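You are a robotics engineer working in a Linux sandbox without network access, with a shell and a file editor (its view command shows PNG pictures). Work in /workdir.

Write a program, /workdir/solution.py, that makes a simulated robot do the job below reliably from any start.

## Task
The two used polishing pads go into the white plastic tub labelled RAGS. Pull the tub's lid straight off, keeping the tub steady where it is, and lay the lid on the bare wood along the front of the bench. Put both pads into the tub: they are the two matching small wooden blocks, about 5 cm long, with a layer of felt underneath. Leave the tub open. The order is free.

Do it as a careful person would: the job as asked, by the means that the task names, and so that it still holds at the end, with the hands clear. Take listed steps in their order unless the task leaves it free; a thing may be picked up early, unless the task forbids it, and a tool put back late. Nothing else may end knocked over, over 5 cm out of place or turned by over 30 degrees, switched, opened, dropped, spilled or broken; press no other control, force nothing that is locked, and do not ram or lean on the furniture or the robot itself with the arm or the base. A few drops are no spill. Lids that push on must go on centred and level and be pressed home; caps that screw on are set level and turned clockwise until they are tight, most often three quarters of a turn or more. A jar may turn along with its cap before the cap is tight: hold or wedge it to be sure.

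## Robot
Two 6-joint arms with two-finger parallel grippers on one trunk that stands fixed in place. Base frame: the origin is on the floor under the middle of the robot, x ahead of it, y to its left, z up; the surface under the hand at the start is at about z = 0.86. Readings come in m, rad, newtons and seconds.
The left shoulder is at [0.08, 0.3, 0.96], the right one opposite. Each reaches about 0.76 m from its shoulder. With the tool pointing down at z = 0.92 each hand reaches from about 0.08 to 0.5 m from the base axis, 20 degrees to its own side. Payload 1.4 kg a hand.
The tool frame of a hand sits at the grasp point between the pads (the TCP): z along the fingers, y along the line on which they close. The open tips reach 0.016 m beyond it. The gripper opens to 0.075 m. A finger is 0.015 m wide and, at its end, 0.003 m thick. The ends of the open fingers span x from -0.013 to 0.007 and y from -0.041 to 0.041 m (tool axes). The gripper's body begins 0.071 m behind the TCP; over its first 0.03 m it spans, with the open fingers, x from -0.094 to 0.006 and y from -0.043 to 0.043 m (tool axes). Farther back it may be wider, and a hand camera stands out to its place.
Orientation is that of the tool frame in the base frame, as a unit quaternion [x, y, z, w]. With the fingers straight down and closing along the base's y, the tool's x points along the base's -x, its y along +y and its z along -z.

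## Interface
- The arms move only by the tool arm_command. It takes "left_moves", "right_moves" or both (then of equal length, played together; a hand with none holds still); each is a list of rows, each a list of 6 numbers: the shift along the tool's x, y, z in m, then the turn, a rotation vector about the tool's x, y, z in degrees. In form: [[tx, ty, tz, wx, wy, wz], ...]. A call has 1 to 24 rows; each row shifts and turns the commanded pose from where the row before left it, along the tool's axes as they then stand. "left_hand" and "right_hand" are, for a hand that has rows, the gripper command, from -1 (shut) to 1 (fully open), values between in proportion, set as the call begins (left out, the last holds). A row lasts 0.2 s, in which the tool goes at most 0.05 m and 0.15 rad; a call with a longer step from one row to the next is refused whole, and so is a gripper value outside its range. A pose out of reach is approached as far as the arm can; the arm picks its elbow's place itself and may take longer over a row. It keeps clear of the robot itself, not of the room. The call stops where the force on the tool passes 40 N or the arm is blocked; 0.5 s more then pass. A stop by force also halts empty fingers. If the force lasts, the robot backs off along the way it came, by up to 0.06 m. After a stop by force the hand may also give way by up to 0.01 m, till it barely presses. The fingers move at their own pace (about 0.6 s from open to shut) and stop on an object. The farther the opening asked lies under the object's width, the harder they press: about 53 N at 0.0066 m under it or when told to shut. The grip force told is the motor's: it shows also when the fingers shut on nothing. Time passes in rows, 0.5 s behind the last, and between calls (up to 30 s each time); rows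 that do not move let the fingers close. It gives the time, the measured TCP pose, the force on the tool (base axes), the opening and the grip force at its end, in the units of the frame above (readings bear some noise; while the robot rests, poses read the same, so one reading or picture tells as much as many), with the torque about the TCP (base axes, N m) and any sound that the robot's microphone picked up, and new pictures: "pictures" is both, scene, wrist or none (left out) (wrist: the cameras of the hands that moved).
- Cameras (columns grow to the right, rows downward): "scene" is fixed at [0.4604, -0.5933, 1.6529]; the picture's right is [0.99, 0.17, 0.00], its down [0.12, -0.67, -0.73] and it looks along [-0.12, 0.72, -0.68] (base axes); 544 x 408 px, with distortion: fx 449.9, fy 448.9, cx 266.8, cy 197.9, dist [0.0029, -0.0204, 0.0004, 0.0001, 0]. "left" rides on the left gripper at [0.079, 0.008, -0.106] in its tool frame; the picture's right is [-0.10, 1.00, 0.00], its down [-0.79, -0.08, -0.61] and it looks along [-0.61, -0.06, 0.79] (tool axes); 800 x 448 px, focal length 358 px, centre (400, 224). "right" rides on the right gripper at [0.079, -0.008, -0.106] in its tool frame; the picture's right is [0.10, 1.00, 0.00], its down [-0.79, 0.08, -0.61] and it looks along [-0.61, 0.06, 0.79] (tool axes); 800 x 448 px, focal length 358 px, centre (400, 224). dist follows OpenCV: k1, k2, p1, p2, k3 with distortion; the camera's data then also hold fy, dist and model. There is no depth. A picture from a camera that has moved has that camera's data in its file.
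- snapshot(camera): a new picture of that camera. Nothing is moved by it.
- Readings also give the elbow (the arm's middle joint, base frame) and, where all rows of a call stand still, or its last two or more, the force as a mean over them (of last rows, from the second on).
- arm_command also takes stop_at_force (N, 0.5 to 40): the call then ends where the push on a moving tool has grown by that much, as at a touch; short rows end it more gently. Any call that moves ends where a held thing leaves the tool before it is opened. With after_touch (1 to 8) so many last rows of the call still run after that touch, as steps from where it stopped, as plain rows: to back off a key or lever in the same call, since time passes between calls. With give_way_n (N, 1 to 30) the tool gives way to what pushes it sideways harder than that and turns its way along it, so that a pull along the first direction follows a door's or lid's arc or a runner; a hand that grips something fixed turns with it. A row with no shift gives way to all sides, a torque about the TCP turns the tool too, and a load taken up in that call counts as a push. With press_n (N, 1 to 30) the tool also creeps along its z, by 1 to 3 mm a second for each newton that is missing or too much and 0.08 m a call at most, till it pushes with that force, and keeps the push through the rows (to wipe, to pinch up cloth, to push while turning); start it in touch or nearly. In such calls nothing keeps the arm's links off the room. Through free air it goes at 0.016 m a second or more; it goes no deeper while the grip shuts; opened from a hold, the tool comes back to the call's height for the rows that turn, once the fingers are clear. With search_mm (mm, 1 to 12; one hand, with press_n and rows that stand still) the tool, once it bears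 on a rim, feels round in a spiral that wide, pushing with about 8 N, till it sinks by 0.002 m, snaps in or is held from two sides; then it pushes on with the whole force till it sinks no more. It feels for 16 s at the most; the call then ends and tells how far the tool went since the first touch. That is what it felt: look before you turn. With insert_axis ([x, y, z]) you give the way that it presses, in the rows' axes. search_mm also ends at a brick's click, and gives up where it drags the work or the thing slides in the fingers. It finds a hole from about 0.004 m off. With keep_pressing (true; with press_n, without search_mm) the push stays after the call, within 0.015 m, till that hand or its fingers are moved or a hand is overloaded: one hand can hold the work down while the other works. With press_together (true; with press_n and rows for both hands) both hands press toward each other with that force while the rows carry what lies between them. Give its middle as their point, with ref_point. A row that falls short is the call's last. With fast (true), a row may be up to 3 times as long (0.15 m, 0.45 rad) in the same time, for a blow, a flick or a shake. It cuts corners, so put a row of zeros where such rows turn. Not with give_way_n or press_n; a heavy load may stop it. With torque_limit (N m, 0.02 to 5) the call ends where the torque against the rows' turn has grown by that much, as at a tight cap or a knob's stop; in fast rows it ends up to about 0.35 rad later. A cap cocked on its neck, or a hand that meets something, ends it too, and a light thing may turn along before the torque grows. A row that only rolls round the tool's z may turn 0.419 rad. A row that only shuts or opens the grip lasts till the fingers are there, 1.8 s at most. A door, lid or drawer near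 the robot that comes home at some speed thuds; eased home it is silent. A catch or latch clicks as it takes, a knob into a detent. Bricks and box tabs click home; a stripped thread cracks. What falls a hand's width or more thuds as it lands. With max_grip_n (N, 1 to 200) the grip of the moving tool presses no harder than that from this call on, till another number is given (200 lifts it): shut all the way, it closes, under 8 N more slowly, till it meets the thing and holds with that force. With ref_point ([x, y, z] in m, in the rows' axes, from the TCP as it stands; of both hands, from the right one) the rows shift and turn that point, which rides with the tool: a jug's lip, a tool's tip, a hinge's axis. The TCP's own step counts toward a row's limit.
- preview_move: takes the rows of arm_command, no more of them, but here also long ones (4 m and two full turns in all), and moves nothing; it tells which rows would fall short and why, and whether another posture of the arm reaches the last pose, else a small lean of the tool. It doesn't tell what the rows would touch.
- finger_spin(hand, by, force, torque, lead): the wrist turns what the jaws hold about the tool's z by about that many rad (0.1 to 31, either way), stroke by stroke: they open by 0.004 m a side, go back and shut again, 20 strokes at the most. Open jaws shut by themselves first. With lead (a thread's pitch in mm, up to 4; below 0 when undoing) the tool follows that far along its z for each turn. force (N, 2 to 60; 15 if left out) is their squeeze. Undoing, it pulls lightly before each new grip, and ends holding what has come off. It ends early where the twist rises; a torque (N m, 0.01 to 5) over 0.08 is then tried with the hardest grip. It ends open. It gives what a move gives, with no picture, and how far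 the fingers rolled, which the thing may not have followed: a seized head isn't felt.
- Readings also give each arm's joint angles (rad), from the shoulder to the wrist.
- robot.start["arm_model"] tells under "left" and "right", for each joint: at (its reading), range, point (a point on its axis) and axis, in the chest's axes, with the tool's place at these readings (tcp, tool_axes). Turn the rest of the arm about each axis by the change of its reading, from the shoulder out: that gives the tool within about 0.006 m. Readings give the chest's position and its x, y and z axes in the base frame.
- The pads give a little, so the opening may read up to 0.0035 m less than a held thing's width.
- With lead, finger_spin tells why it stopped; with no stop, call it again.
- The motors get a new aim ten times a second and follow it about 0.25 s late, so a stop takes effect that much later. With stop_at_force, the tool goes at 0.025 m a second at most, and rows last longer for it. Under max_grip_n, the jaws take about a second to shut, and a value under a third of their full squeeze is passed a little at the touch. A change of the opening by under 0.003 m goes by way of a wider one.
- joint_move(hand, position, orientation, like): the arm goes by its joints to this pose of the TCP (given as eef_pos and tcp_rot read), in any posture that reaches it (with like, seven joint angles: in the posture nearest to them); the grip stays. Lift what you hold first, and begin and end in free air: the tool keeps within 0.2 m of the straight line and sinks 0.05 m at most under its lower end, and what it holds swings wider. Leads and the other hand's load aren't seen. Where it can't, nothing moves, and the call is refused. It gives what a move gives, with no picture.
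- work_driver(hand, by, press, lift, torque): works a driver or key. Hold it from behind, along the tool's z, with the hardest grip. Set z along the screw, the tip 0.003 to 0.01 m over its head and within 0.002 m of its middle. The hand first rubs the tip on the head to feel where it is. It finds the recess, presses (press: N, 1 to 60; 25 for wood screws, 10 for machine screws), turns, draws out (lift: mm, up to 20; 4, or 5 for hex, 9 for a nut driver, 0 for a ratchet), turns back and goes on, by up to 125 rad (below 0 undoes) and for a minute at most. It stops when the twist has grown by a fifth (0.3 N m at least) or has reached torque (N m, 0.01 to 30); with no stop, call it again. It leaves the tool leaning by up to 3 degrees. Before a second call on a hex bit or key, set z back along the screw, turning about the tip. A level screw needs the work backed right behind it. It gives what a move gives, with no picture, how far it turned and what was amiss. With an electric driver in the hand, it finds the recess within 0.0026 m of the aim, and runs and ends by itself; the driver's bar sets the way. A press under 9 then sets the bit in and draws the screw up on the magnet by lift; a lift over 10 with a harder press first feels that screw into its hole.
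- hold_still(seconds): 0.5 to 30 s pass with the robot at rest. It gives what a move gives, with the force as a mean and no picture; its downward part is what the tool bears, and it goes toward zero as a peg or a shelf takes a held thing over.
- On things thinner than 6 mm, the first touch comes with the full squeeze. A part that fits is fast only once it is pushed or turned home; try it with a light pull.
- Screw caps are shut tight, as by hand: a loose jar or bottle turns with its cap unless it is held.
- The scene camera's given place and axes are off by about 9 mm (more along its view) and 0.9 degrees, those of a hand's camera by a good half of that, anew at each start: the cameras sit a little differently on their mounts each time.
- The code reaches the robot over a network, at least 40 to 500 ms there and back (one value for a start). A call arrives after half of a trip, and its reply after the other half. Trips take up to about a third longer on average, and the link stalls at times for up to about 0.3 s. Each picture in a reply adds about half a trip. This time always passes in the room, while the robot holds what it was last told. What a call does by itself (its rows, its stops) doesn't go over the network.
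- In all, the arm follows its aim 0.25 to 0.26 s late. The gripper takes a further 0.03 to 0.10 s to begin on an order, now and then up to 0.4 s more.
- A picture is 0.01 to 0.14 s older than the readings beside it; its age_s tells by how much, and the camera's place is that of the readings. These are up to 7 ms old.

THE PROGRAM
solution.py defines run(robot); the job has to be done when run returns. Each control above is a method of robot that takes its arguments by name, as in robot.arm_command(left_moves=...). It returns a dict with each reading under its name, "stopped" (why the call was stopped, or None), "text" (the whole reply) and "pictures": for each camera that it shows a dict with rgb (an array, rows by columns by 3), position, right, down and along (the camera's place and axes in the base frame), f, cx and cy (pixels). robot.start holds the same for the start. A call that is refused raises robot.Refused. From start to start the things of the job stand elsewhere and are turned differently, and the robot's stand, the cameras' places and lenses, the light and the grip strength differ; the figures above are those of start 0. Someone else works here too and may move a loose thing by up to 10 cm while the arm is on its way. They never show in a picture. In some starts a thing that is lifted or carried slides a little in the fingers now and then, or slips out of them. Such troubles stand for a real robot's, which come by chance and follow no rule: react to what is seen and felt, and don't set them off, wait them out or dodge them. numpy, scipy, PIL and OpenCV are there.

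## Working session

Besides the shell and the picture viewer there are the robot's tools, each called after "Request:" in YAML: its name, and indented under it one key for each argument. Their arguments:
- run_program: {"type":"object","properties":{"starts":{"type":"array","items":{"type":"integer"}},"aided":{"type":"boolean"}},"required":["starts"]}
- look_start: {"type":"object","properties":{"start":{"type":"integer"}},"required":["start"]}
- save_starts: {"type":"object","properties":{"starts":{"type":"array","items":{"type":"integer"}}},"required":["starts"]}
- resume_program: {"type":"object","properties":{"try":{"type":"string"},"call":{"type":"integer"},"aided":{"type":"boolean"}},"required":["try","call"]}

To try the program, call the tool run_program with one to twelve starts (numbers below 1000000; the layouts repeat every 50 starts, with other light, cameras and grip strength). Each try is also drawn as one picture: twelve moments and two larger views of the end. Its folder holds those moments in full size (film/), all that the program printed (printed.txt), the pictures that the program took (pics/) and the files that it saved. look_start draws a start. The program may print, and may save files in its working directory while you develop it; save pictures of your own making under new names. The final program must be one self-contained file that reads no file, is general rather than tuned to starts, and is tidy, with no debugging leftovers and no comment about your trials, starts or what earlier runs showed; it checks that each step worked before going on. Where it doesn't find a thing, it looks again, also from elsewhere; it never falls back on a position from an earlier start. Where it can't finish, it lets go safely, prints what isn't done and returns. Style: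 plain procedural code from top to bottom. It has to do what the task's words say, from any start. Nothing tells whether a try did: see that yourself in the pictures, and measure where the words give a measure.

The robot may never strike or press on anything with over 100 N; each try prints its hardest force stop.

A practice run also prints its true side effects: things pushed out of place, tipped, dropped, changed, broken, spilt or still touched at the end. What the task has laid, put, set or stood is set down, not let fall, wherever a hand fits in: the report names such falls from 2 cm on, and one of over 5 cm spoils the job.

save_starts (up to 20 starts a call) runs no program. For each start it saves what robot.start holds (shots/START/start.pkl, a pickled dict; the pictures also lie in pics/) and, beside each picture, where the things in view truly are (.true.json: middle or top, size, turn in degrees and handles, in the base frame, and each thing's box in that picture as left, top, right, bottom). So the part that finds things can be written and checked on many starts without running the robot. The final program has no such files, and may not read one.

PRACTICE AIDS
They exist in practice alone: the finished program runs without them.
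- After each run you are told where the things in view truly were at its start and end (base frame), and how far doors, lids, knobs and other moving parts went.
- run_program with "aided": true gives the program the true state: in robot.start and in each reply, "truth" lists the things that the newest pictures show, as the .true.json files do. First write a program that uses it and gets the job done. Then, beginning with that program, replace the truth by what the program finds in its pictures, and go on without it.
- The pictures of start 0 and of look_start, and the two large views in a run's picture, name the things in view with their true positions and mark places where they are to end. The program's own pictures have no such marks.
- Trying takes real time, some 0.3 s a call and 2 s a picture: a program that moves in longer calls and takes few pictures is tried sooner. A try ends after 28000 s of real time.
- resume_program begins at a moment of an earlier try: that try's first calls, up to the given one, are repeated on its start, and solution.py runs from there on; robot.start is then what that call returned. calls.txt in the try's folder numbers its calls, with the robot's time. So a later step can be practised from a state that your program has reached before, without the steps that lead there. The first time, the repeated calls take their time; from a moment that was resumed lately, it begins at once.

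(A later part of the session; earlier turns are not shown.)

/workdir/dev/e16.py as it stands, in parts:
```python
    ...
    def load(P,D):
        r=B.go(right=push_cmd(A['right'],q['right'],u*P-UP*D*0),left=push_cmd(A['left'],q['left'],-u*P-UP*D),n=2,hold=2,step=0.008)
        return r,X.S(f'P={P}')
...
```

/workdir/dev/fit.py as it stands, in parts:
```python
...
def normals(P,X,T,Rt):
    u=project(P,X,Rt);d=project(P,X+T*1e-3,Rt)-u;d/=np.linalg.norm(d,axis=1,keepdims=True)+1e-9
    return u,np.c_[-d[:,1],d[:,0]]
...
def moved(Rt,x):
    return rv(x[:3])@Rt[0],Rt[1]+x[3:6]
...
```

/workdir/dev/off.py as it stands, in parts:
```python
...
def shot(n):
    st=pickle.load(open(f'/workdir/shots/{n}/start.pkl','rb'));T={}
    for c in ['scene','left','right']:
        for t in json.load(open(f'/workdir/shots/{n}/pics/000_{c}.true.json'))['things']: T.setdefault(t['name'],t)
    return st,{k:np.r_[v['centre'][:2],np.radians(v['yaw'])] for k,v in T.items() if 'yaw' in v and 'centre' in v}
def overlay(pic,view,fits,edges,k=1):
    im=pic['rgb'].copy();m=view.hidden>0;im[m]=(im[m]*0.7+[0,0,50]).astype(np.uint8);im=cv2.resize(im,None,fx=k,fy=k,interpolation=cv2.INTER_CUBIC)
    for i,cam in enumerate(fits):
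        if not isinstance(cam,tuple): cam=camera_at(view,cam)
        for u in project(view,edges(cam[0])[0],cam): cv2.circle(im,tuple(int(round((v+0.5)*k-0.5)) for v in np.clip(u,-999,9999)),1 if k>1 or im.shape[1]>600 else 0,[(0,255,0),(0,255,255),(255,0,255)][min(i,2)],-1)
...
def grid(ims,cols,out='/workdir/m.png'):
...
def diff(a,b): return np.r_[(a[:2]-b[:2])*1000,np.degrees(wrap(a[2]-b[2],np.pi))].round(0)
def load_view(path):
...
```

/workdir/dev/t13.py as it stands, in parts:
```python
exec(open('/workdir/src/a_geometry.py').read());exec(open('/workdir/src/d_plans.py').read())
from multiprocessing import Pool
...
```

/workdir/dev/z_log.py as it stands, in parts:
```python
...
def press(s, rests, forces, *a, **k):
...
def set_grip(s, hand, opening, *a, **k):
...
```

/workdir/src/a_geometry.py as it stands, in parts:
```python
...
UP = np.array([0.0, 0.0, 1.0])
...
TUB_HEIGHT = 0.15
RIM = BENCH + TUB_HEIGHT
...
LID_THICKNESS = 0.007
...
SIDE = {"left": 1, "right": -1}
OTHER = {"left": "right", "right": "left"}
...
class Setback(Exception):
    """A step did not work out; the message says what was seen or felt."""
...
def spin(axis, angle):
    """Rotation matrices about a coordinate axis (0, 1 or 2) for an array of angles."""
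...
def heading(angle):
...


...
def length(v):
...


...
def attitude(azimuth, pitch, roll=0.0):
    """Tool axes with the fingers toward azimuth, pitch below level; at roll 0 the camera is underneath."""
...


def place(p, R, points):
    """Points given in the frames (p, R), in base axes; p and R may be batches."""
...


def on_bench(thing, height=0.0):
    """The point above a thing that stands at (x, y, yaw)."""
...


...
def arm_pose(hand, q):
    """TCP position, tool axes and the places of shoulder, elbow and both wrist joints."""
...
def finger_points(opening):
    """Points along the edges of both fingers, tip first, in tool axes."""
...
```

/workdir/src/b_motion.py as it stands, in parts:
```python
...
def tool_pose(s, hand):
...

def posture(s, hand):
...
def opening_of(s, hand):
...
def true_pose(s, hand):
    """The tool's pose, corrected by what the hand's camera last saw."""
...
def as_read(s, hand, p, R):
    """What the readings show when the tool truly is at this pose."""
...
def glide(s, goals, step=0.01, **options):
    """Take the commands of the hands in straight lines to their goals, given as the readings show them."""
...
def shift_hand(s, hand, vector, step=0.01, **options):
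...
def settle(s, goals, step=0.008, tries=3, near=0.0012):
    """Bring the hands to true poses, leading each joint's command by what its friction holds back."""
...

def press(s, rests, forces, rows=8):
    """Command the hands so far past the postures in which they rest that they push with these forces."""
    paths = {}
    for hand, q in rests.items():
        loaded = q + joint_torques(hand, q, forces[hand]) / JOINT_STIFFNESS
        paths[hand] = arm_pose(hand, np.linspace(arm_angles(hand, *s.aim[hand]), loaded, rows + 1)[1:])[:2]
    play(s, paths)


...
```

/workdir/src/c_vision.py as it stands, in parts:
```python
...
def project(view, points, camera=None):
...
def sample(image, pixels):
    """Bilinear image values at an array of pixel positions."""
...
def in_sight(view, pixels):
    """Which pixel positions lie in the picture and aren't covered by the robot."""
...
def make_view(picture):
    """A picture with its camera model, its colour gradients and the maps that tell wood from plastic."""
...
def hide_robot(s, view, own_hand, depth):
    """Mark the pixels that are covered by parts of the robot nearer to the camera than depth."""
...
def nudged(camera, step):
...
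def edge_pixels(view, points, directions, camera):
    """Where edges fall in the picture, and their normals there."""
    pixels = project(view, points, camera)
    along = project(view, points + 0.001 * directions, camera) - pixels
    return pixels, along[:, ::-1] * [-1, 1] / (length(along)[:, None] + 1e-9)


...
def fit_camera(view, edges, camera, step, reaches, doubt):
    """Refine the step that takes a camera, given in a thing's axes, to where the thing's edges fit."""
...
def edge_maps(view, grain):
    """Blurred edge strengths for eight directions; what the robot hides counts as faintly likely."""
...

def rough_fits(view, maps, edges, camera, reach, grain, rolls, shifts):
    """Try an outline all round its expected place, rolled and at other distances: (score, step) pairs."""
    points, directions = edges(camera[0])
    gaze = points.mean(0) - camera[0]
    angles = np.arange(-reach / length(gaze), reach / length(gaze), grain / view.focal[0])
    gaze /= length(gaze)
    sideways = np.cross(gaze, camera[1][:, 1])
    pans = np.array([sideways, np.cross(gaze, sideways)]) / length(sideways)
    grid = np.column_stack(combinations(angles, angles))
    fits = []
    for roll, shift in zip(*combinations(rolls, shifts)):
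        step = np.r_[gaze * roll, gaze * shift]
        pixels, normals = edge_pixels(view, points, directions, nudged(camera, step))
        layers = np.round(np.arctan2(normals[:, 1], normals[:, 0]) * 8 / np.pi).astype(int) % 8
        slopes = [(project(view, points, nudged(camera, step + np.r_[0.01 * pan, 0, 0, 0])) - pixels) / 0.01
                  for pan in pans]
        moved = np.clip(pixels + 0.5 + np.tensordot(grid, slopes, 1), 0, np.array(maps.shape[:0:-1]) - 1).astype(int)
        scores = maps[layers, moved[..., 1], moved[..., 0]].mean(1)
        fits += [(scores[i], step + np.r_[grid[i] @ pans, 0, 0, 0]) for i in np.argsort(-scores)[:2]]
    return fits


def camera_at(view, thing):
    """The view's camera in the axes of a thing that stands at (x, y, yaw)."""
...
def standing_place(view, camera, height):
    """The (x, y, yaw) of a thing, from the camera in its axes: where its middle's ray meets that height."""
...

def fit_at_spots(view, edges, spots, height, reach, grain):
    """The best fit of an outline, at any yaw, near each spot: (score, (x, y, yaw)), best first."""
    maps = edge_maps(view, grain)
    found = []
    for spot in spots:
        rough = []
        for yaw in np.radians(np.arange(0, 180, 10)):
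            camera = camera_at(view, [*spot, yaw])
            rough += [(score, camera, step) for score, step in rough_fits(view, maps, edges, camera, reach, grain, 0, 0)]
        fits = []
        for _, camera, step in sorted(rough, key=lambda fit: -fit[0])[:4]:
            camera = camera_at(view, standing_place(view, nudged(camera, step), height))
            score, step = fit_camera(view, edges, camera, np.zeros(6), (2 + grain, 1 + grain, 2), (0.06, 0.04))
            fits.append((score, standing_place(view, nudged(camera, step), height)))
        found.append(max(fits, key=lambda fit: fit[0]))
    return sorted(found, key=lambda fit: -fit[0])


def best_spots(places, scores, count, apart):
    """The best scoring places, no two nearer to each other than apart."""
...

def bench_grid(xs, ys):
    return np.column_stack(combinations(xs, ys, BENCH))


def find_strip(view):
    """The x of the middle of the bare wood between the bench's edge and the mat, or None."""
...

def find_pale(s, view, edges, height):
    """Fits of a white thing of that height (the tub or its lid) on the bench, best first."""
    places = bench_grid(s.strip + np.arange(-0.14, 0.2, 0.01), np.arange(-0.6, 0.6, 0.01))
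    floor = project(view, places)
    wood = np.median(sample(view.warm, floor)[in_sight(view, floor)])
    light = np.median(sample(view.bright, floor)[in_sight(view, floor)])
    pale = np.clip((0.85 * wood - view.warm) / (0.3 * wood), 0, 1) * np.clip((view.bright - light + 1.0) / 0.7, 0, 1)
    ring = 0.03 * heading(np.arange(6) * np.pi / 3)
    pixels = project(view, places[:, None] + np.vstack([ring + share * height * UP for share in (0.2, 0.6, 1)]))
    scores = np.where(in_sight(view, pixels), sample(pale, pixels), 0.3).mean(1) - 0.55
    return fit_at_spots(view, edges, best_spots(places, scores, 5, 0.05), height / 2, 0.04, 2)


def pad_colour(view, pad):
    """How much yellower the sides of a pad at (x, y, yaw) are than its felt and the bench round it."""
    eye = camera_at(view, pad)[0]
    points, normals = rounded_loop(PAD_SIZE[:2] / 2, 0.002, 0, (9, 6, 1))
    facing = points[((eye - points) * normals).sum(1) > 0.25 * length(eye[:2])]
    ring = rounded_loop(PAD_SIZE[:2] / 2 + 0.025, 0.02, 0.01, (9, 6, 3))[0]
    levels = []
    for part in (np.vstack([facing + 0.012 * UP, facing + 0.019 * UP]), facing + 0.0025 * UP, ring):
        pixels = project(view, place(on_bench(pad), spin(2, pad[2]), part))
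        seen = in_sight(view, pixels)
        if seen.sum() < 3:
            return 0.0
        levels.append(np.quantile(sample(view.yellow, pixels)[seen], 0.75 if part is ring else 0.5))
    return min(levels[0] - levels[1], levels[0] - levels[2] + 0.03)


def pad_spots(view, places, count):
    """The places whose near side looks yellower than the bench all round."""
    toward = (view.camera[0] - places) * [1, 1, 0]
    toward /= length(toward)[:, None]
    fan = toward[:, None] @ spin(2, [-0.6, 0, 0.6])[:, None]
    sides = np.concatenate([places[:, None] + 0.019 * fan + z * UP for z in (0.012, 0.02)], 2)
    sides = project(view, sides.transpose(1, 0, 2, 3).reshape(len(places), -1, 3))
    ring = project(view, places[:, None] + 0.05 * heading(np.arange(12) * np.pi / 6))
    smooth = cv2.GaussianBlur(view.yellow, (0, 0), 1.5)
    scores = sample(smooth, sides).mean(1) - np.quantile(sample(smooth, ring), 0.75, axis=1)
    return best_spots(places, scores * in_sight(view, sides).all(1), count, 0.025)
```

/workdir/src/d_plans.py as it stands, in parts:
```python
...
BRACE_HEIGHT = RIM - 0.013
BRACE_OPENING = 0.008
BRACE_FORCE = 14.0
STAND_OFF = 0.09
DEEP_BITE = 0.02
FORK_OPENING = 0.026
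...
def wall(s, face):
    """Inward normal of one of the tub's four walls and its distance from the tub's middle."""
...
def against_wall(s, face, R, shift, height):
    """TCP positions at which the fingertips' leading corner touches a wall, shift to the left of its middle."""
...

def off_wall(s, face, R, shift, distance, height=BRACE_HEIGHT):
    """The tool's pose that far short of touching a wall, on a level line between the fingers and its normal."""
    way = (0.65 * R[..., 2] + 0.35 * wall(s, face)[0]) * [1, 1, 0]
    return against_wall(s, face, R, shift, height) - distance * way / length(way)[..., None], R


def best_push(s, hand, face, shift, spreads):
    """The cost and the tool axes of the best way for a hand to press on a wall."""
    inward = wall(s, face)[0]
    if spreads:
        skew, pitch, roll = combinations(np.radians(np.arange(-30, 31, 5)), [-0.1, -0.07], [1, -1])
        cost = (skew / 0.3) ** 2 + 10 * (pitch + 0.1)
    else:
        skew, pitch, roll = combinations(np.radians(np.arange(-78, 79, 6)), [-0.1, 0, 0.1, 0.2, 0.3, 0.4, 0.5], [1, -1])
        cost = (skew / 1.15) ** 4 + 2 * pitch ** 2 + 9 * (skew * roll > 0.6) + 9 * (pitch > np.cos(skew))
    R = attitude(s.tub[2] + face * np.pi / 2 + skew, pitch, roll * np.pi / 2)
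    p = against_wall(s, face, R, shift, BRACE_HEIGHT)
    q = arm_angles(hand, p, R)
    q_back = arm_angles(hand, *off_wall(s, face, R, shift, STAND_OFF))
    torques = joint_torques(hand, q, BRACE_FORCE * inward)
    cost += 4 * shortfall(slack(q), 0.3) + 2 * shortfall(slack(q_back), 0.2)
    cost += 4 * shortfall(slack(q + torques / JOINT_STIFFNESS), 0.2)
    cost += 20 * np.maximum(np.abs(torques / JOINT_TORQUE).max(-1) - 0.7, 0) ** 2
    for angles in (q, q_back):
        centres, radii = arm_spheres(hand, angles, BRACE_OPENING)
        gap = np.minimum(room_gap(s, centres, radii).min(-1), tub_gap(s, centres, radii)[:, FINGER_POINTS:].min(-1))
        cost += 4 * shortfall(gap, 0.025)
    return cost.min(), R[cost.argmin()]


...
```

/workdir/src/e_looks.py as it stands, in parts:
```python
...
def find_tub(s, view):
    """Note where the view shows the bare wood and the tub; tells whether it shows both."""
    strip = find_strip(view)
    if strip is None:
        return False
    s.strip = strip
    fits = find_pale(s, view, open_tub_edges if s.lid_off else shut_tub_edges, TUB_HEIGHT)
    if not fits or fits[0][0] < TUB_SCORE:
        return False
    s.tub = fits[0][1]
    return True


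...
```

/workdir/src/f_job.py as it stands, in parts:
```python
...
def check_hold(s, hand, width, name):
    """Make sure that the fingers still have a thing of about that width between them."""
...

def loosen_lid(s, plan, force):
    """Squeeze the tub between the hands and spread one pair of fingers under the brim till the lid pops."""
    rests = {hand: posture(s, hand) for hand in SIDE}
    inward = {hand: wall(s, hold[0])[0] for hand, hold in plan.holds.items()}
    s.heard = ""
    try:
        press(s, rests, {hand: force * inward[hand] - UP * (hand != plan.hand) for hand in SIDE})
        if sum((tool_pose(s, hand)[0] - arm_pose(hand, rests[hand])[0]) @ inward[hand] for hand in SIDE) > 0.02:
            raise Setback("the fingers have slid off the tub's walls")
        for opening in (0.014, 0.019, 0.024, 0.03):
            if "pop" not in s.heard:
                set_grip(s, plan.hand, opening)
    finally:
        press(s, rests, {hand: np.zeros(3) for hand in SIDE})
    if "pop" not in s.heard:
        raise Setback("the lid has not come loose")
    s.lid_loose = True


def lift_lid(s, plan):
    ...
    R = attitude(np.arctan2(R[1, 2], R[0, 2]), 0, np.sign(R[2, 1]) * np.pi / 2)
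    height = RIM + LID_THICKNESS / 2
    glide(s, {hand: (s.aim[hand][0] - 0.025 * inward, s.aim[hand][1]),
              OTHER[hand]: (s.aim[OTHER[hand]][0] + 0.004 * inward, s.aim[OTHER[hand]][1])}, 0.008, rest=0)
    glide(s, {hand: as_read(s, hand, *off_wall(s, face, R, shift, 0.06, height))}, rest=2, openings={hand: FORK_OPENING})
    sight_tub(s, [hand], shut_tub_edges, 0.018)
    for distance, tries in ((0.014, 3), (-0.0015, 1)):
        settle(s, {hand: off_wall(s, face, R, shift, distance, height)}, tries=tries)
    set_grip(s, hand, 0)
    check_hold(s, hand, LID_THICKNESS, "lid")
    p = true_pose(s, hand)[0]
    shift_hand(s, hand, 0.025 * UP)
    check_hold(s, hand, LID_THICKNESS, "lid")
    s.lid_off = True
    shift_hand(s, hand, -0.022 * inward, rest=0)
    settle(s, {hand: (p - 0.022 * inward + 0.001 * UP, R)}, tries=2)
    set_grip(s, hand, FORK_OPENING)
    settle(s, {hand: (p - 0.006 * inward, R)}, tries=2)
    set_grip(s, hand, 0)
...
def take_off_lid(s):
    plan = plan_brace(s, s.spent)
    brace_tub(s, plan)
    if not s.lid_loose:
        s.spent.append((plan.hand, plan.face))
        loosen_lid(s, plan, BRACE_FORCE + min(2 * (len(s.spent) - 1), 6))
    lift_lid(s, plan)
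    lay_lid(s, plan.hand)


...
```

```bash
cd /workdir/runs; for n in 0 3 11; do grep -E "plan|press|after (brace)|SETBACK|grip|!|P |ite tub" 028_start$n/log.txt | sed 's/oil pad.*//; s/array//g' | cut -c1-190; echo; done
```

```text
[8 t=9]   plan 0.43 right {'right': (95, 'skew', -10, 'pitch', -0.1, 'roll', 1, 'shift', 0.0, 'half', 0.064), 'left': (-85, 'skew', 36, 'pitch', -0.0, 'roll', -1, 'shift', -0.0, 'half', 0.06
[20 t=32]   after brace_tub ite tub:[0.525, 0.172, 0.935]y-88t0 tub lid:[0.525, 0.172, 1.014]y-88t0 
[20 t=32] P 5
[21 t=34]   press {'left': ([-0.1, -1. , -0.2]), 'right': ([-1.2,  1. ,  0.3])} {'left': ([0., 4., 1.]), 'right': ([ 1., -4.,  1.])}
[22 t=35]   grip right 0.014 -> 0.0138 0.1 true tcp [0.545 0.092 0.997]
[23 t=37]    ! None pop
[23 t=37]   grip right 0.019 -> 0.0186 0.1 true tcp [0.544 0.092 0.996]
[24 t=37] ite tub:[0.526, 0.173, 0.935]y-89t0 tub lid:[0.526, 0.173, 1.015]y-89t0 
[25 t=39]   press {'left': ([ 1.1,  0.8, -0. ]), 'right': ([ 0.1, -1. ,  1. ])} {'left': ([-1., -0., -0.]), 'right': ([ 2.,  1., -1.])}
[25 t=39] end ite tub:[0.526, 0.173, 0.935]y-89t0 tub lid:[0.526, 0.173, 1.015]y-89t0 

[8 t=11]   plan 1.17 left {'left': (-73, 'skew', 10, 'pitch', -0.07, 'roll', -1, 'shift', 0.006, 'half', 0.064), 'right': (107, 'skew', -30, 'pitch', 0.1, 'roll', 1, 'shift', -0.006, 'half',
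[22 t=40]   after brace_tub ite tub:[0.552, 0.024, 0.935]y-72t0 tub lid:[0.552, 0.024, 1.014]y-72t0 
[22 t=40] P 5
[23 t=43]   press {'left': ([-0.2, -1.2,  0.5]), 'right': ([-0.6,  1.4, -0.2])} {'left': ([-3.,  5.,  0.]), 'right': ([-0., -4.,  1.])}
[24 t=45]   grip left 0.014 -> 0.0137 0.0 true tcp [0.528 0.103 0.999]
[25 t=46]    ! None pop
[25 t=46]   grip left 0.019 -> 0.0186 0.0 true tcp [0.527 0.103 1.   ]
[26 t=46] ite tub:[0.552, 0.024, 0.935]y-72t0 tub lid:[0.552, 0.024, 1.015]y-72t0 
[27 t=49]   press {'left': ([-0. ,  0.9,  1.8]), 'right': ([ 1.2, -0.7, -0.5])} {'left': ([-1.,  1.,  0.]), 'right': ([1., 1., 1.])}
[27 t=49] end ite tub:[0.552, 0.024, 0.935]y-72t0 tub lid:[0.552, 0.024, 1.015]y-72t0 

[8 t=9]   plan 0.21 right {'right': (87, 'skew', 0, 'pitch', -0.1, 'roll', 1, 'shift', 0.0, 'half', 0.047), 'left': (-93, 'skew', 35, 'pitch', 0.2, 'roll', -1, 'shift', -0.0, 'half', 0.047)}
[22 t=31]   after brace_tub ite tub:[0.479, 0.175, 0.935]y177t0 tub lid:[0.479, 0.175, 1.014]y177t0 
[22 t=31] P 5
[23 t=33]   press {'left': ([-0.5, -0.8, -0.1]), 'right': ([-0.8,  0.7,  0.3])} {'left': ([-0.,  5.,  0.]), 'right': ([ 2., -4., -0.])}
[24 t=34]   grip right 0.014 -> 0.0142 0.0 true tcp [0.474 0.104 0.998]
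[25 t=35]   grip right 0.019 -> 0.0188 0.1 true tcp [0.474 0.104 0.997]
[26 t=36]   grip right 0.024 -> 0.0238 0.0 true tcp [0.474 0.103 0.996]
[27 t=36] ite tub:[0.48, 0.174, 0.935]y178t0 tub lid:[0.48, 0.175, 1.014]y178t0 
[28 t=38]   press {'left': ([ 0.1, -0.1, -0.2]), 'right': ([ 0.4, -0.7,  0.2])} {'left': ([1., 2., 0.]), 'right': ([-0., -2.,  0.])}
[29 t=40]   grip right 0.008 -> 0.0075 0.1 true tcp [0.474 0.103 0.997]
[29 t=40] P 7
[30 t=41]   press {'left': ([-0.4, -1.4,  0.2]), 'right': ([-1.3,  1.2,  0.8])} {'left': ([1., 6., 1.]), 'right': ([ 2., -5., -1.])}
[31 t=42]   grip right 0.014 -> 0.0142 0.0 true tcp [0.473 0.104 0.999]
[32 t=43]   grip right 0.019 -> 0.0191 0.1 true tcp [0.473 0.104 0.998]
[33 t=44]   grip right 0.024 -> 0.0238 0.0 true tcp [0.474 0.104 0.998]
[34 t=44] ite tub:[0.48, 0.174, 0.935]y178t0 tub lid:[0.48, 0.175, 1.014]y178t0 
[35 t=46]   press {'left': ([0.2, 0. , 0.3]), 'right': ([ 0.2, -0.6,  1.7])} {'left': ([1., 2., 0.]), 'right': ([-0., -3.,  0.])}
[36 t=48]   grip right 0.008 -> 0.0081 0.1 true tcp [0.474 0.104 0.998]
[36 t=48] P 9
[37 t=49]   press {'left': ([-0.8, -1.6,  0.1]), 'right': ([-1.3,  1.8,  1.7])} {'left': ([1., 8., 2.]), 'right': ([ 0., -8.,  0.])}
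[38 t=50]   grip right 0.014 -> 0.0136 0.1 true tcp [0.473 0.105 0.999]
[39 t=51]    ! None pop
[39 t=51]   grip right 0.019 -> 0.0186 0.1 true tcp [0.473 0.105 0.998]
[40 t=51] ite tub:[0.48, 0.175, 0.935]y178t0 tub lid:[0.48, 0.175, 1.015]y178t0 
[41 t=54]   press {'left': ([-0. ,  0.4, -0.2]), 'right': ([-0. , -0.6,  2.2])} {'left': ([-0.,  0.,  0.]), 'right': ([ 0., -0., -0.])}
[41 t=54] end ite tub:[0.48, 0.175, 0.935]y178t0 tub lid:[0.48, 0.175, 1.015]y178t0 
```

```bash
cd /workdir; python3 - <<'EOF'
p='src/d_plans.py';t=open(p).read()
old=t[t.index('def off_wall'):t.index('def best_push')]
new='''def off_wall(s, face, R, shift, distance, height=BRACE_HEIGHT):
    """The tool's pose that far short of touching a wall; from afar it stands aside, for its camera's sake."""
    way = (0.65 * R[..., 2] + 0.35 * wall(s, face)[0]) * [1, 1, 0]
    aside = np.clip(distance - 0.02, 0, 0.04) * R[..., 0]
    return against_wall(s, face, R, shift, height) - distance * way / length(way)[..., None] + aside, R


'''
t=t.replace(old,new)
t=t.replace("BRACE_FORCE = 14.0\n","BRACE_FORCES = (7, 10, 13, 16)\n").replace("BRACE_FORCE * inward","BRACE_FORCES[2] * inward")
open(p,'w').write(t)

p='src/f_job.py';t=open(p).read()
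old=t[t.index('def loosen_lid'):t.index('    set_grip(s, hand, 0)\n    check_hold(s, hand, LID_THICKNESS, "lid")\n    p = ')]
new='''def squeeze(s, plan, rests, force):
    """Press the tub between the hands, and a little down onto the bench; both must stay where they are."""
    inward = wall(s, plan.face)[0]
    press(s, rests, {plan.hand: force * inward, OTHER[plan.hand]: -force * (inward + 0.25 * UP)})
    if max(length(tool_pose(s, hand)[0] - arm_pose(hand, q)[0]) for hand, q in rests.items()) > 0.012:
        raise Setback("the fingers are sliding on the tub's walls")


def loosen_lid(s, plan):
    """Steady the tub between the hands and spread one pair of fingers under the brim till the lid pops."""
    rests = {hand: posture(s, hand) for hand in SIDE}
    try:
        squeeze(s, plan, rests, 4)
        for force in BRACE_FORCES:
            if s.lid_loose:
                break
            set_grip(s, plan.hand, BRACE_OPENING, rest=1)
            squeeze(s, plan, rests, force)
            s.heard = ""
            for opening in (0.014, 0.019, 0.025):
                if not s.lid_loose:
                    set_grip(s, plan.hand, opening, rest=1)
                    s.lid_loose = "pop" in s.heard
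            squeeze(s, plan, rests, 2)
        inward, half = wall(s, plan.face)
        tips = place(*true_pose(s, plan.hand), finger_points(opening_of(s, plan.hand))[:4])
        shift, twist = s.error[plan.hand]
        s.error[plan.hand] = shift - (half + ((tips - on_bench(s.tub)) @ inward).max()) * inward, twist
    finally:
        press(s, rests, {hand: np.zeros(3) for hand in SIDE})
    if not s.lid_loose:
        raise Setback("the lid has not come loose")


def lift_lid(s, plan):
    """Pinch the loose lid's brim and pull it straight up, then take it deeper between the fingers."""
    hand = plan.hand
    face, R, shift = plan.holds[hand]
    inward = wall(s, face)[0]
    R = attitude(np.arctan2(R[1, 2], R[0, 2]), 0, np.sign(R[2, 1]) * np.pi / 2)
    height = RIM + LID_THICKNESS / 2
    shift_hand(s, hand, -0.02 * inward, 0.007, rest=0)
    glide(s, {hand: as_read(s, hand, *off_wall(s, face, R, shift, 0.02, height))}, openings={hand: FORK_OPENING})
    for distance, tries in ((0.01, 2), (-0.0015, 2)):
        settle(s, {hand: off_wall(s, face, R, shift, distance, height)}, tries=tries, near=0.0015)
'''
t=t.replace(old,new)
t=t.replace('''    if not s.lid_loose:
        s.spent.append((plan.hand, plan.face))
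        loosen_lid(s, plan, BRACE_FORCE + min(2 * (len(s.spent) - 1), 6))
''','''    s.spent.append((plan.hand, plan.face))
    loosen_lid(s, plan)
''')
open(p,'w').write(t)
p='src/b_motion.py';t=open(p).read()
t=t.replace("def press(s, rests, forces, rows=8):","def press(s, rests, forces):").replace("loaded, rows + 1)[1:]","loaded, 6)[1:]")
open(p,'w').write(t)
p='src/c_vision.py';t=open(p).read()
old=t[t.index('def find_pale'):t.index('def pad_colour')]
new='''def pale_spots(s, view, height):
    """Places on the bench at which the view shows something white of that height, such as the tub or its lid."""
    places = bench_grid(s.strip + np.arange(-0.12, 0.2, 0.01), np.arange(-0.6, 0.6, 0.01))
    floor = project(view, places[np.abs(places[:, 0] - s.strip) < 0.09])
    floor = floor[in_sight(view, floor)][None]
    if floor.size < 40:
        return []
    wood, light = np.median(sample(view.warm, floor)), np.median(sample(view.bright, floor))
    pale = np.clip((0.85 * wood - view.warm) / (0.3 * wood), 0, 1) * np.clip((view.bright - light + 0.9) / 1.2, 0, 1)
    ring = 0.03 * heading(np.arange(6) * np.pi / 3)
    pixels = project(view, places[:, None] + np.vstack([ring + share * height * UP for share in (0.2, 0.6, 1)]))
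    scores = np.where(in_sight(view, pixels), sample(pale, pixels), 0.2).mean(1) - 0.3
    return best_spots(places, scores, 7, 0.06)


'''
t=t.replace(old,new);open(p,'w').write(t)
p='src/e_looks.py';t=open(p).read()
t=t.replace('''    fits = find_pale(s, view, open_tub_edges if s.lid_off else shut_tub_edges, TUB_HEIGHT)
''','''    edges = open_tub_edges if s.lid_off else shut_tub_edges
    fits = fit_at_spots(view, edges, pale_spots(s, view, TUB_HEIGHT), TUB_HEIGHT / 2, 0.04, 2)
''')
open(p,'w').write(t)
EOF
cat > dev/t23.py <<'EOF'
exec(open('/workdir/dev/off.py').read())
def one(tag,s,v,T,edges):
    s.strip=find_strip(v) or 0.5;sp=pale_spots(s,v,TUB_HEIGHT)
    rank=[i for i,p in enumerate(sp) if length(p-T['white tub'][:2])<0.055]
    fits=fit_at_spots(v,edges,sp,TUB_HEIGHT/2,0.04,2)
    good=[a for a,b in fits if length((b-T['white tub'])[:2])<0.045];bad=[a for a,b in fits if length((b-T['white tub'])[:2])>0.045]
    print(tag,rank[:1],f'{max(good+[0]):.2f}/{max(bad+[0]):.2f}',end=' | ')
for n in range(30):
    st,T=shot(n);s=SimpleNamespace(reading=st,load={h:() for h in SIDE})
    v=make_view(st['pictures']['scene']);hide_robot(s,v,None,2);one(n,s,v,T,shut_tub_edges)
print()
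for f in sorted(glob.glob('/workdir/runs/027_*/v*.pkl')):
    d=pickle.load(open(f,'rb'))
    if d['camera']=='scene' and d['stage']=='survey':
        s,v,d,T=load_view(f);one(f[18:-4],s,v,T,open_tub_edges if s.lid_off else shut_tub_edges)
EOF
OMP_NUM_THREADS=1 python3 dev/t23.py;  dev/build.sh dev/z_log.py dev/z_truthpads.py
```

```text
0 [0] 0.64/0.36 | 1 [1] 0.51/0.29 | 2 [0] 0.58/0.26 | 3 [1] 0.53/0.32 | 4 [0] 0.58/0.23 | 5 [1] 0.51/0.27 | 6 [0] 0.62/0.22 | 7 [0] 0.52/0.29 | 8 [0] 0.63/0.33 | 9 [0] 0.61/0.25 | 10 [0] 0.51/0.25 | 11 [1] 0.59/0.33 | 12 [0] 0.58/0.36 | 13 [0] 0.57/0.28 | 14 [0] 0.69/0.27 | 15 [1] 0.62/0.42 | 16 [0] 0.53/0.31 | 17 [0] 0.63/0.19 | 18 [0] 0.57/0.22 | 19 [0] 0.58/0.30 | 20 [0] 0.51/0.31 | 21 [0] 0.57/0.22 | 22 [0] 0.56/0.27 | 23 [0] 0.64/0.26 | 24 [0] 0.56/0.27 | 25 [0] 0.60/0.29 | 26 [0] 0.65/0.26 | 27 [0] 0.63/0.00 | 28 [1] 0.55/0.25 | 29 [1] 0.61/0.35 | 
start1/v02 [1] 0.52/0.26 | start11/v02 [1] 0.59/0.25 | start11/v10 [1] 0.59/0.25 | start11/v15 [1] 0.59/0.26 | start11/v20 [1] 0.56/0.26 | start2/v02 [0] 0.58/0.27 | start3/v02 [1] 0.52/0.31 | start3/v10 [] 0.00/0.31 | start3/v15 [] 0.00/0.31 | start3/v20 [] 0.00/0.30 | start5/v02 [2] 0.52/0.25 | start5/v10 [] 0.00/0.34 | start5/v15 [] 0.00/0.41 | start5/v20 [] 0.00/0.36 | start6/v02 [0] 0.63/0.22 | 1292 solution.py
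```

```bash
cd /workdir; cat > dev/t24.py <<'EOF'
exec(open('/workdir/dev/off.py').read())
ims=[]
for f in ('027_start3/v10','027_start5/v10','027_start3/v02','027_start5/v02'):
    s,v,d,T=load_view(f'/workdir/runs/{f}.pkl');s.strip=find_strip(v);sp=pale_spots(s,v,TUB_HEIGHT);print(s.strip,np.array(sp).round(2).tolist(),T['white tub'],s.tub)
    ims.append(overlay(d['pic'],v,[T['white tub']],open_tub_edges))
grid(ims,2)
EOF
OMP_NUM_THREADS=1 python3 dev/t24.py
```

```text
0.5050000000000001 [[0.47, 0.27], [0.66, 0.22], [0.62, -0.03], [0.68, -0.12], [0.5, 0.21], [0.68, -0.05], [0.7, 0.17]] [ 0.554  0.021 -1.274] [0.542 0.022 1.869]
0.46000000000000013 [[0.44, -0.09], [0.63, -0.1], [0.44, -0.01], [0.64, 0.18], [0.58, -0.05], [0.49, -0.05], [0.49, -0.13]] [0.476 0.121 1.641] [0.465 0.115 1.628]
0.49000000000000016 [[0.58, -0.03], [0.53, 0.01], [0.63, -0.07], [0.57, -0.09], [0.68, 0.19], [0.52, -0.05], [0.59, 0.03]] [ 0.549  0.024 -1.274] [0.531 0.024 1.828]
0.48000000000000015 [[0.51, 0.07], [0.55, 0.02], [0.5, 0.13], [0.65, -0.11], [0.57, 0.08], [0.57, -0.04], [0.63, 0.19]] [0.474 0.119 1.641] [0.487 0.104 1.677]
```

View /workdir/m.png

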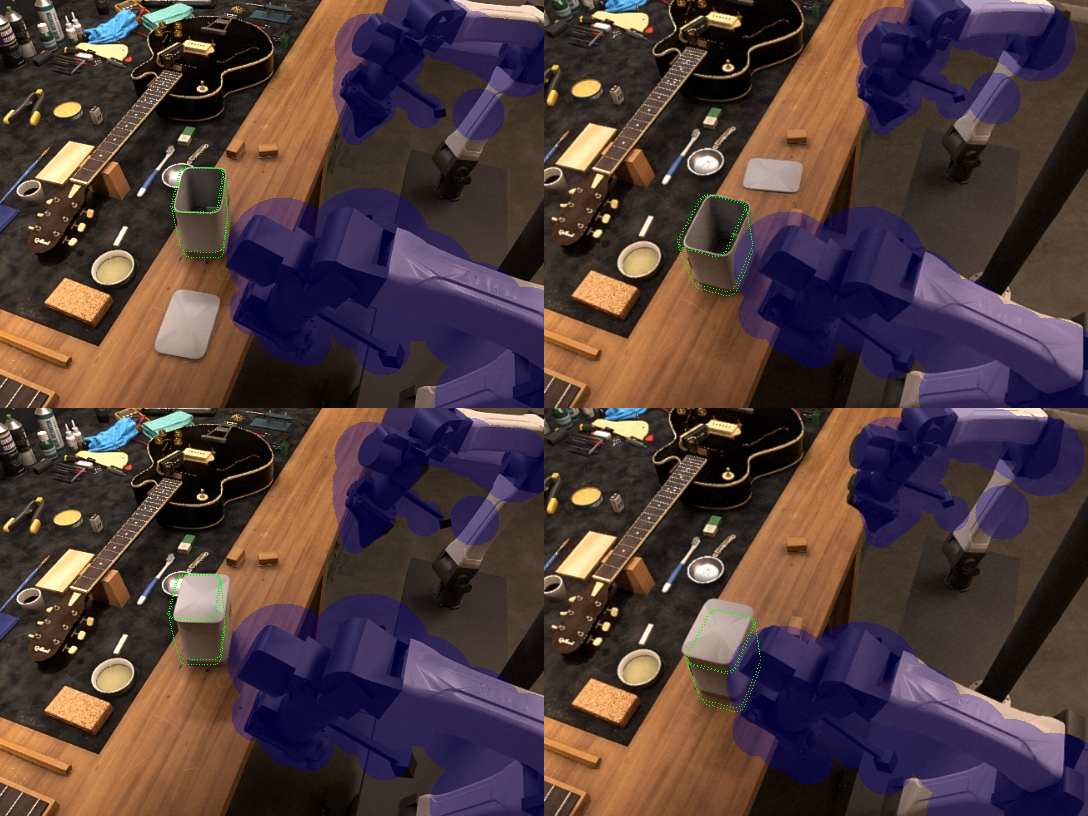

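```bash
cd /workdir; python3 - <<'EOF'
p='src/c_vision.py';t=open(p).read()
t=t.replace("np.clip((view.bright - light + 0.9) / 1.2, 0, 1)","np.clip((view.bright - light + 1.3) / 1.2, 0, 1)")
old=t[t.index("    ring = 0.03 * heading(np.arange(6)"):t.index('def pad_colour')]
new='''    rings = 0.03 * heading(np.arange(6) * np.pi / 3) + np.outer([0.1, 0.3, 0.5], height * UP)[:, None]
    pixels = project(view, places[:, None, None] + rings)
    scores = np.where(in_sight(view, pixels), sample(pale, pixels), 0.2).mean(2).min(1) - 0.2
    return best_spots(places, scores, 7, 0.06)


'''
t=t.replace(old,new);open(p,'w').write(t)
EOF
OMP_NUM_THREADS=1 python3 dev/t23.py
cat > dev/t25.py <<'EOF'
exec(open('/workdir/dev/off.py').read())
ims=[]
for n in (1,2,3,5,11):
    s,v,d,T=load_view(f'/workdir/runs/027_start{n}/v03.pkl')
    for k in ('felt oil pad','felt wax pad'):
        u=project(v,on_bench(T[k],0.014)).astype(int);im=np.pad(d['pic']['rgb'],((70,70),(70,70),(0,0)))
        ims.append(cv2.resize(im[u[1]:u[1]+140,u[0]:u[0]+140],None,fx=2,fy=2,interpolation=cv2.INTER_CUBIC))
grid(ims[::2]+ims[1::2],5)
EOF
OMP_NUM_THREADS=1 python3 dev/t25.py
```

```text
0 [0] 0.65/0.28 | 1 [6] 0.50/0.29 | 2 [0] 0.58/0.31 | 3 [5] 0.53/0.37 | 4 [1] 0.58/0.23 | 5 [3] 0.51/0.27 | 6 [1] 0.62/0.20 | 7 [1] 0.52/0.33 | 8 [1] 0.63/0.27 | 9 [0] 0.61/0.28 | 10 [] 0.51/0.27 | 11 [1] 0.59/0.25 | 12 [1] 0.58/0.36 | 13 [1] 0.57/0.28 | 14 [0] 0.69/0.28 | 15 [3] 0.61/0.43 | 16 [2] 0.52/0.31 | 17 [0] 0.63/0.18 | 18 [2] 0.56/0.27 | 19 [1] 0.58/0.29 | 20 [2] 0.50/0.30 | 21 [2] 0.56/0.17 | 22 [0] 0.56/0.27 | 23 [2] 0.64/0.26 | 24 [2] 0.56/0.27 | 25 [6] 0.60/0.33 | 26 [1] 0.65/0.28 | 27 [2] 0.63/0.21 | 28 [0] 0.55/0.25 | 29 [2] 0.62/0.34 | 
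start1/v02 [0] 0.34/0.27 | start11/v02 [1] 0.59/0.26 | start11/v10 [0] 0.62/0.31 | start11/v15 [0] 0.59/0.28 | start11/v20 [0] 0.58/0.30 | start2/v02 [1] 0.57/0.28 | start3/v02 [3] 0.54/0.30 | start3/v10 [2] 0.52/0.30 | start3/v15 [2] 0.54/0.30 | start3/v20 [2] 0.53/0.30 | start5/v02 [] 0.51/0.26 | start5/v10 [6] 0.49/0.28 | start5/v15 [] 0.00/0.29 | start5/v20 [6] 0.47/0.28 | start6/v02 [1] 0.63/0.21 | 
```

View /workdir/m.png

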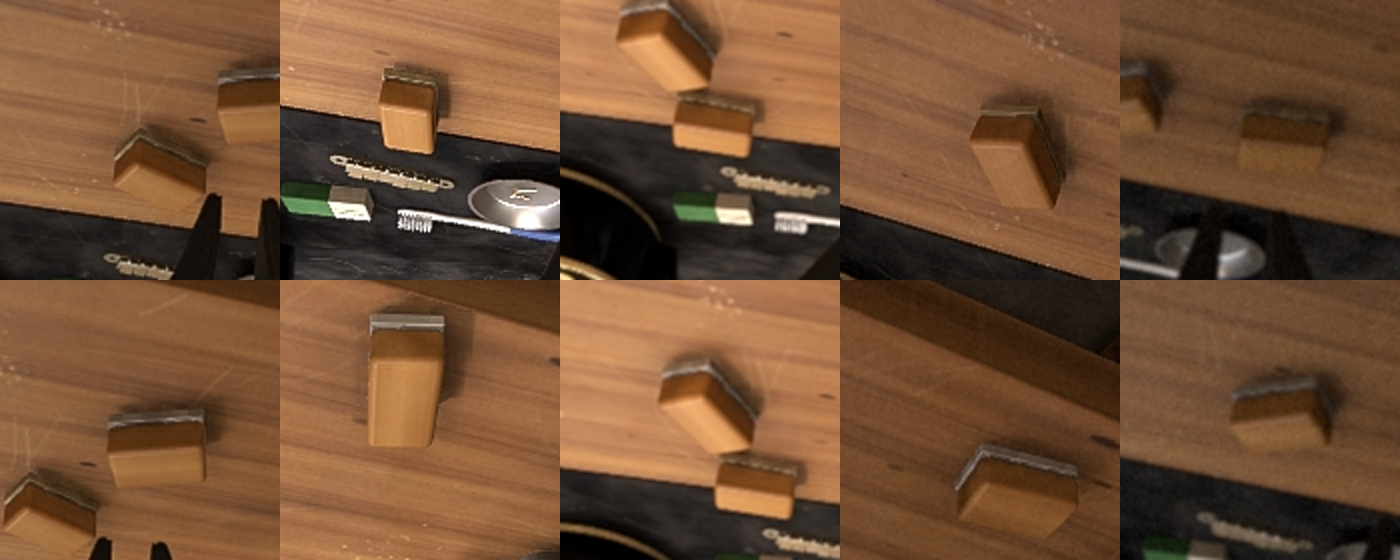

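```bash
cd /workdir; python3 - <<'EOF'
p='src/c_vision.py';t=open(p).read()
i=t.index('def fit_at_spots');j=t.index('def bench_grid');k=t.index('def pale_spots')
new='''def outline_scores(view, maps, edges, places, yaw):
    """How well the edge maps bear out an outline at each of these places, which lie near each other."""
    points, directions = edges(camera_at(view, [*places.mean(0)[:2], yaw])[0])
    few = slice(None, None, len(points) // 30)
    points = places[:, None] + points[few] @ spin(2, yaw).T
    return edge_votes(maps, *edge_pixels(view, points, directions[few] @ spin(2, yaw).T, view.camera))


def search(view, edges, places, height, count=6):
    """Look for a thing of that height all over these places on the bench: (score, (x, y, yaw)), best first."""
    maps = edge_maps(view, 4)
    distinct = maps - 0.6 * maps.mean(0)
    places = places[in_sight(view, project(view, places + height / 2 * UP))]
    places = places[np.argsort(places[:, 1])]
    if len(places) < 30:
        return []
    yaws = np.radians(np.arange(0, 180, 12))
    scores = np.vstack([np.column_stack([outline_scores(view, distinct, edges, part, yaw) for yaw in yaws])
                        for part in np.array_split(places, 8)])
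    found = []
    for _ in range(count):
        i, j = np.unravel_index(scores.argmax(), scores.shape)
        thing = np.r_[places[i, :2], yaws[j]]
        scores[length(places - places[i]) < 0.025] = -1
        fits = []
        for twist in (-0.15, 0, 0.15):
            camera = camera_at(view, thing + [0, 0, twist])
            step = max(rough_fits(view, maps, edges, camera, 0.012, 2, 0, [-0.02, 0, 0.02]), key=lambda fit: fit[0])[1]
            score, step = fit_camera(view, edges, camera, step, (4, 3, 2, 2), (0.06, 0.04))
            fits.append((score, standing_place(view, nudged(camera, step), height / 2)))
        found.append(max(fits, key=lambda fit: fit[0]))
    return sorted(found, key=lambda fit: -fit[0])


'''
pc=t[t.index('def pad_colour'):t.index('def pad_spots')].rstrip()+'\n'
t=t[:i]+new+t[j:k]+pc
t=t.replace("return pixels, along[:, ::-1] * [-1, 1] / (length(along)[:, None] + 1e-9)","return pixels, along[..., ::-1] * [-1, 1] / (length(along)[..., None] + 1e-9)")
t=t.replace('''def rough_fits(''','''def edge_votes(maps, pixels, normals):
    """The mean of the edge maps along outlines."""
    layers = np.round(np.arctan2(normals[..., 1], normals[..., 0]) * 8 / np.pi).astype(int) % 8
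    pixels = np.clip(pixels + 0.5, 0, np.array(maps.shape[:0:-1]) - 1).astype(int)
    return maps[layers, pixels[..., 1], pixels[..., 0]].mean(-1)


def rough_fits(''')
t=t.replace('''        layers = np.round(np.arctan2(normals[:, 1], normals[:, 0]) * 8 / np.pi).astype(int) % 8
        slopes''','''        slopes''')
t=t.replace('''        moved = np.clip(pixels + 0.5 + np.tensordot(grid, slopes, 1), 0, np.array(maps.shape[:0:-1]) - 1).astype(int)
        scores = maps[layers, moved[..., 1], moved[..., 0]].mean(1)
''','''        scores = edge_votes(maps, pixels + np.tensordot(grid, slopes, 1), normals)
''')
open(p,'w').write(t)
EOF
cat > dev/t23.py <<'EOF'
exec(open('/workdir/dev/off.py').read())
def one(tag,s,v,tr,edges,h):
    s.strip=find_strip(v) or 0.5;t0=time.time()
    fits=search(v,edges,bench_grid(s.strip+np.arange(-0.12,0.16,0.01),np.arange(-0.6,0.6,0.01)),h)
    good=[a for a,b in fits if length((b-tr)[:2])<0.045];bad=[a for a,b in fits if length((b-tr)[:2])>0.045]
    print(tag,f'{max(good+[0]):.2f}/{max(bad+[0]):.2f}',diff(fits[0][1],tr)[2],end=' | ');return time.time()-t0
for n in range(30):
    st,T=shot(n);s=SimpleNamespace(reading=st,load={h:() for h in SIDE})
    v=make_view(st['pictures']['scene']);hide_robot(s,v,None,2);t=one(n,s,v,T['white tub'],shut_tub_edges,0.15)
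print(t)
for f in sorted(glob.glob('/workdir/runs/027_*/v*.pkl')):
    d=pickle.load(open(f,'rb'))
    if d['camera']=='scene' and d['stage']=='survey':
        s,v,d,T=load_view(f);one(f[23:-4],s,v,T['white tub'],open_tub_edges if s.lid_off else shut_tub_edges,0.15)
        if s.lid_off: one('lid',s,v,T['white tub lid'],lid_edges,0.007)
EOF
OMP_NUM_THREADS=1 python3 dev/t23.py
```

```text
0 0.65/0.35 2.0 | 1 0.52/0.24 -1.0 | 2 0.58/0.33 0.0 | 3 0.55/0.30 0.0 | 4 0.58/0.31 -1.0 | 5 0.52/0.25 1.0 | 6 0.62/0.27 0.0 | 7 0.53/0.32 1.0 | 8 0.63/0.26 -1.0 | 9 0.61/0.27 0.0 | 10 0.00/0.28 12.0 | 11 0.59/0.23 0.0 | 12 0.57/0.27 1.0 | 13 0.57/0.31 -1.0 | 14 0.69/0.34 -1.0 | 15 0.61/0.42 -0.0 | 16 0.53/0.28 -0.0 | 17 0.63/0.28 1.0 | 18 0.57/0.34 0.0 | 19 0.59/0.36 -0.0 | 20 0.48/0.29 0.0 | 21 0.52/0.25 1.0 | 22 0.56/0.30 0.0 | 23 0.64/0.28 1.0 | 24 0.53/0.28 1.0 | 25 0.59/0.28 3.0 | 26 0.65/0.31 0.0 | 27 0.62/0.29 -1.0 | 28 0.54/0.27 1.0 | 29 0.55/0.33 -0.0 | 0.6016414165496826
1/v02 0.53/0.28 -1.0 | 11/v02 0.59/0.24 0.0 | 11/v10 0.58/0.27 -2.0 | lid 0.71/0.53 1.0 | 11/v15 0.58/0.28 -2.0 | lid 0.71/0.53 1.0 | 11/v20 0.57/0.26 -2.0 | lid 0.70/0.52 1.0 | 2/v02 0.58/0.31 1.0 | 3/v02 0.54/0.30 -0.0 | 3/v10 0.53/0.34 1.0 | lid 0.74/0.63 -1.0 | 3/v15 0.49/0.35 0.0 | lid 0.75/0.65 -1.0 | 3/v20 0.53/0.34 -0.0 | lid 0.74/0.68 -1.0 | 5/v02 0.54/0.29 1.0 | 5/v10 0.49/0.29 1.0 | lid 0.74/0.67 -1.0 | 5/v15 0.49/0.27 2.0 | lid 0.74/0.70 -1.0 | 5/v20 0.49/0.29 2.0 | lid 0.74/0.69 -1.0 | 6/v02 0.63/0.30 0.0 | 
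```

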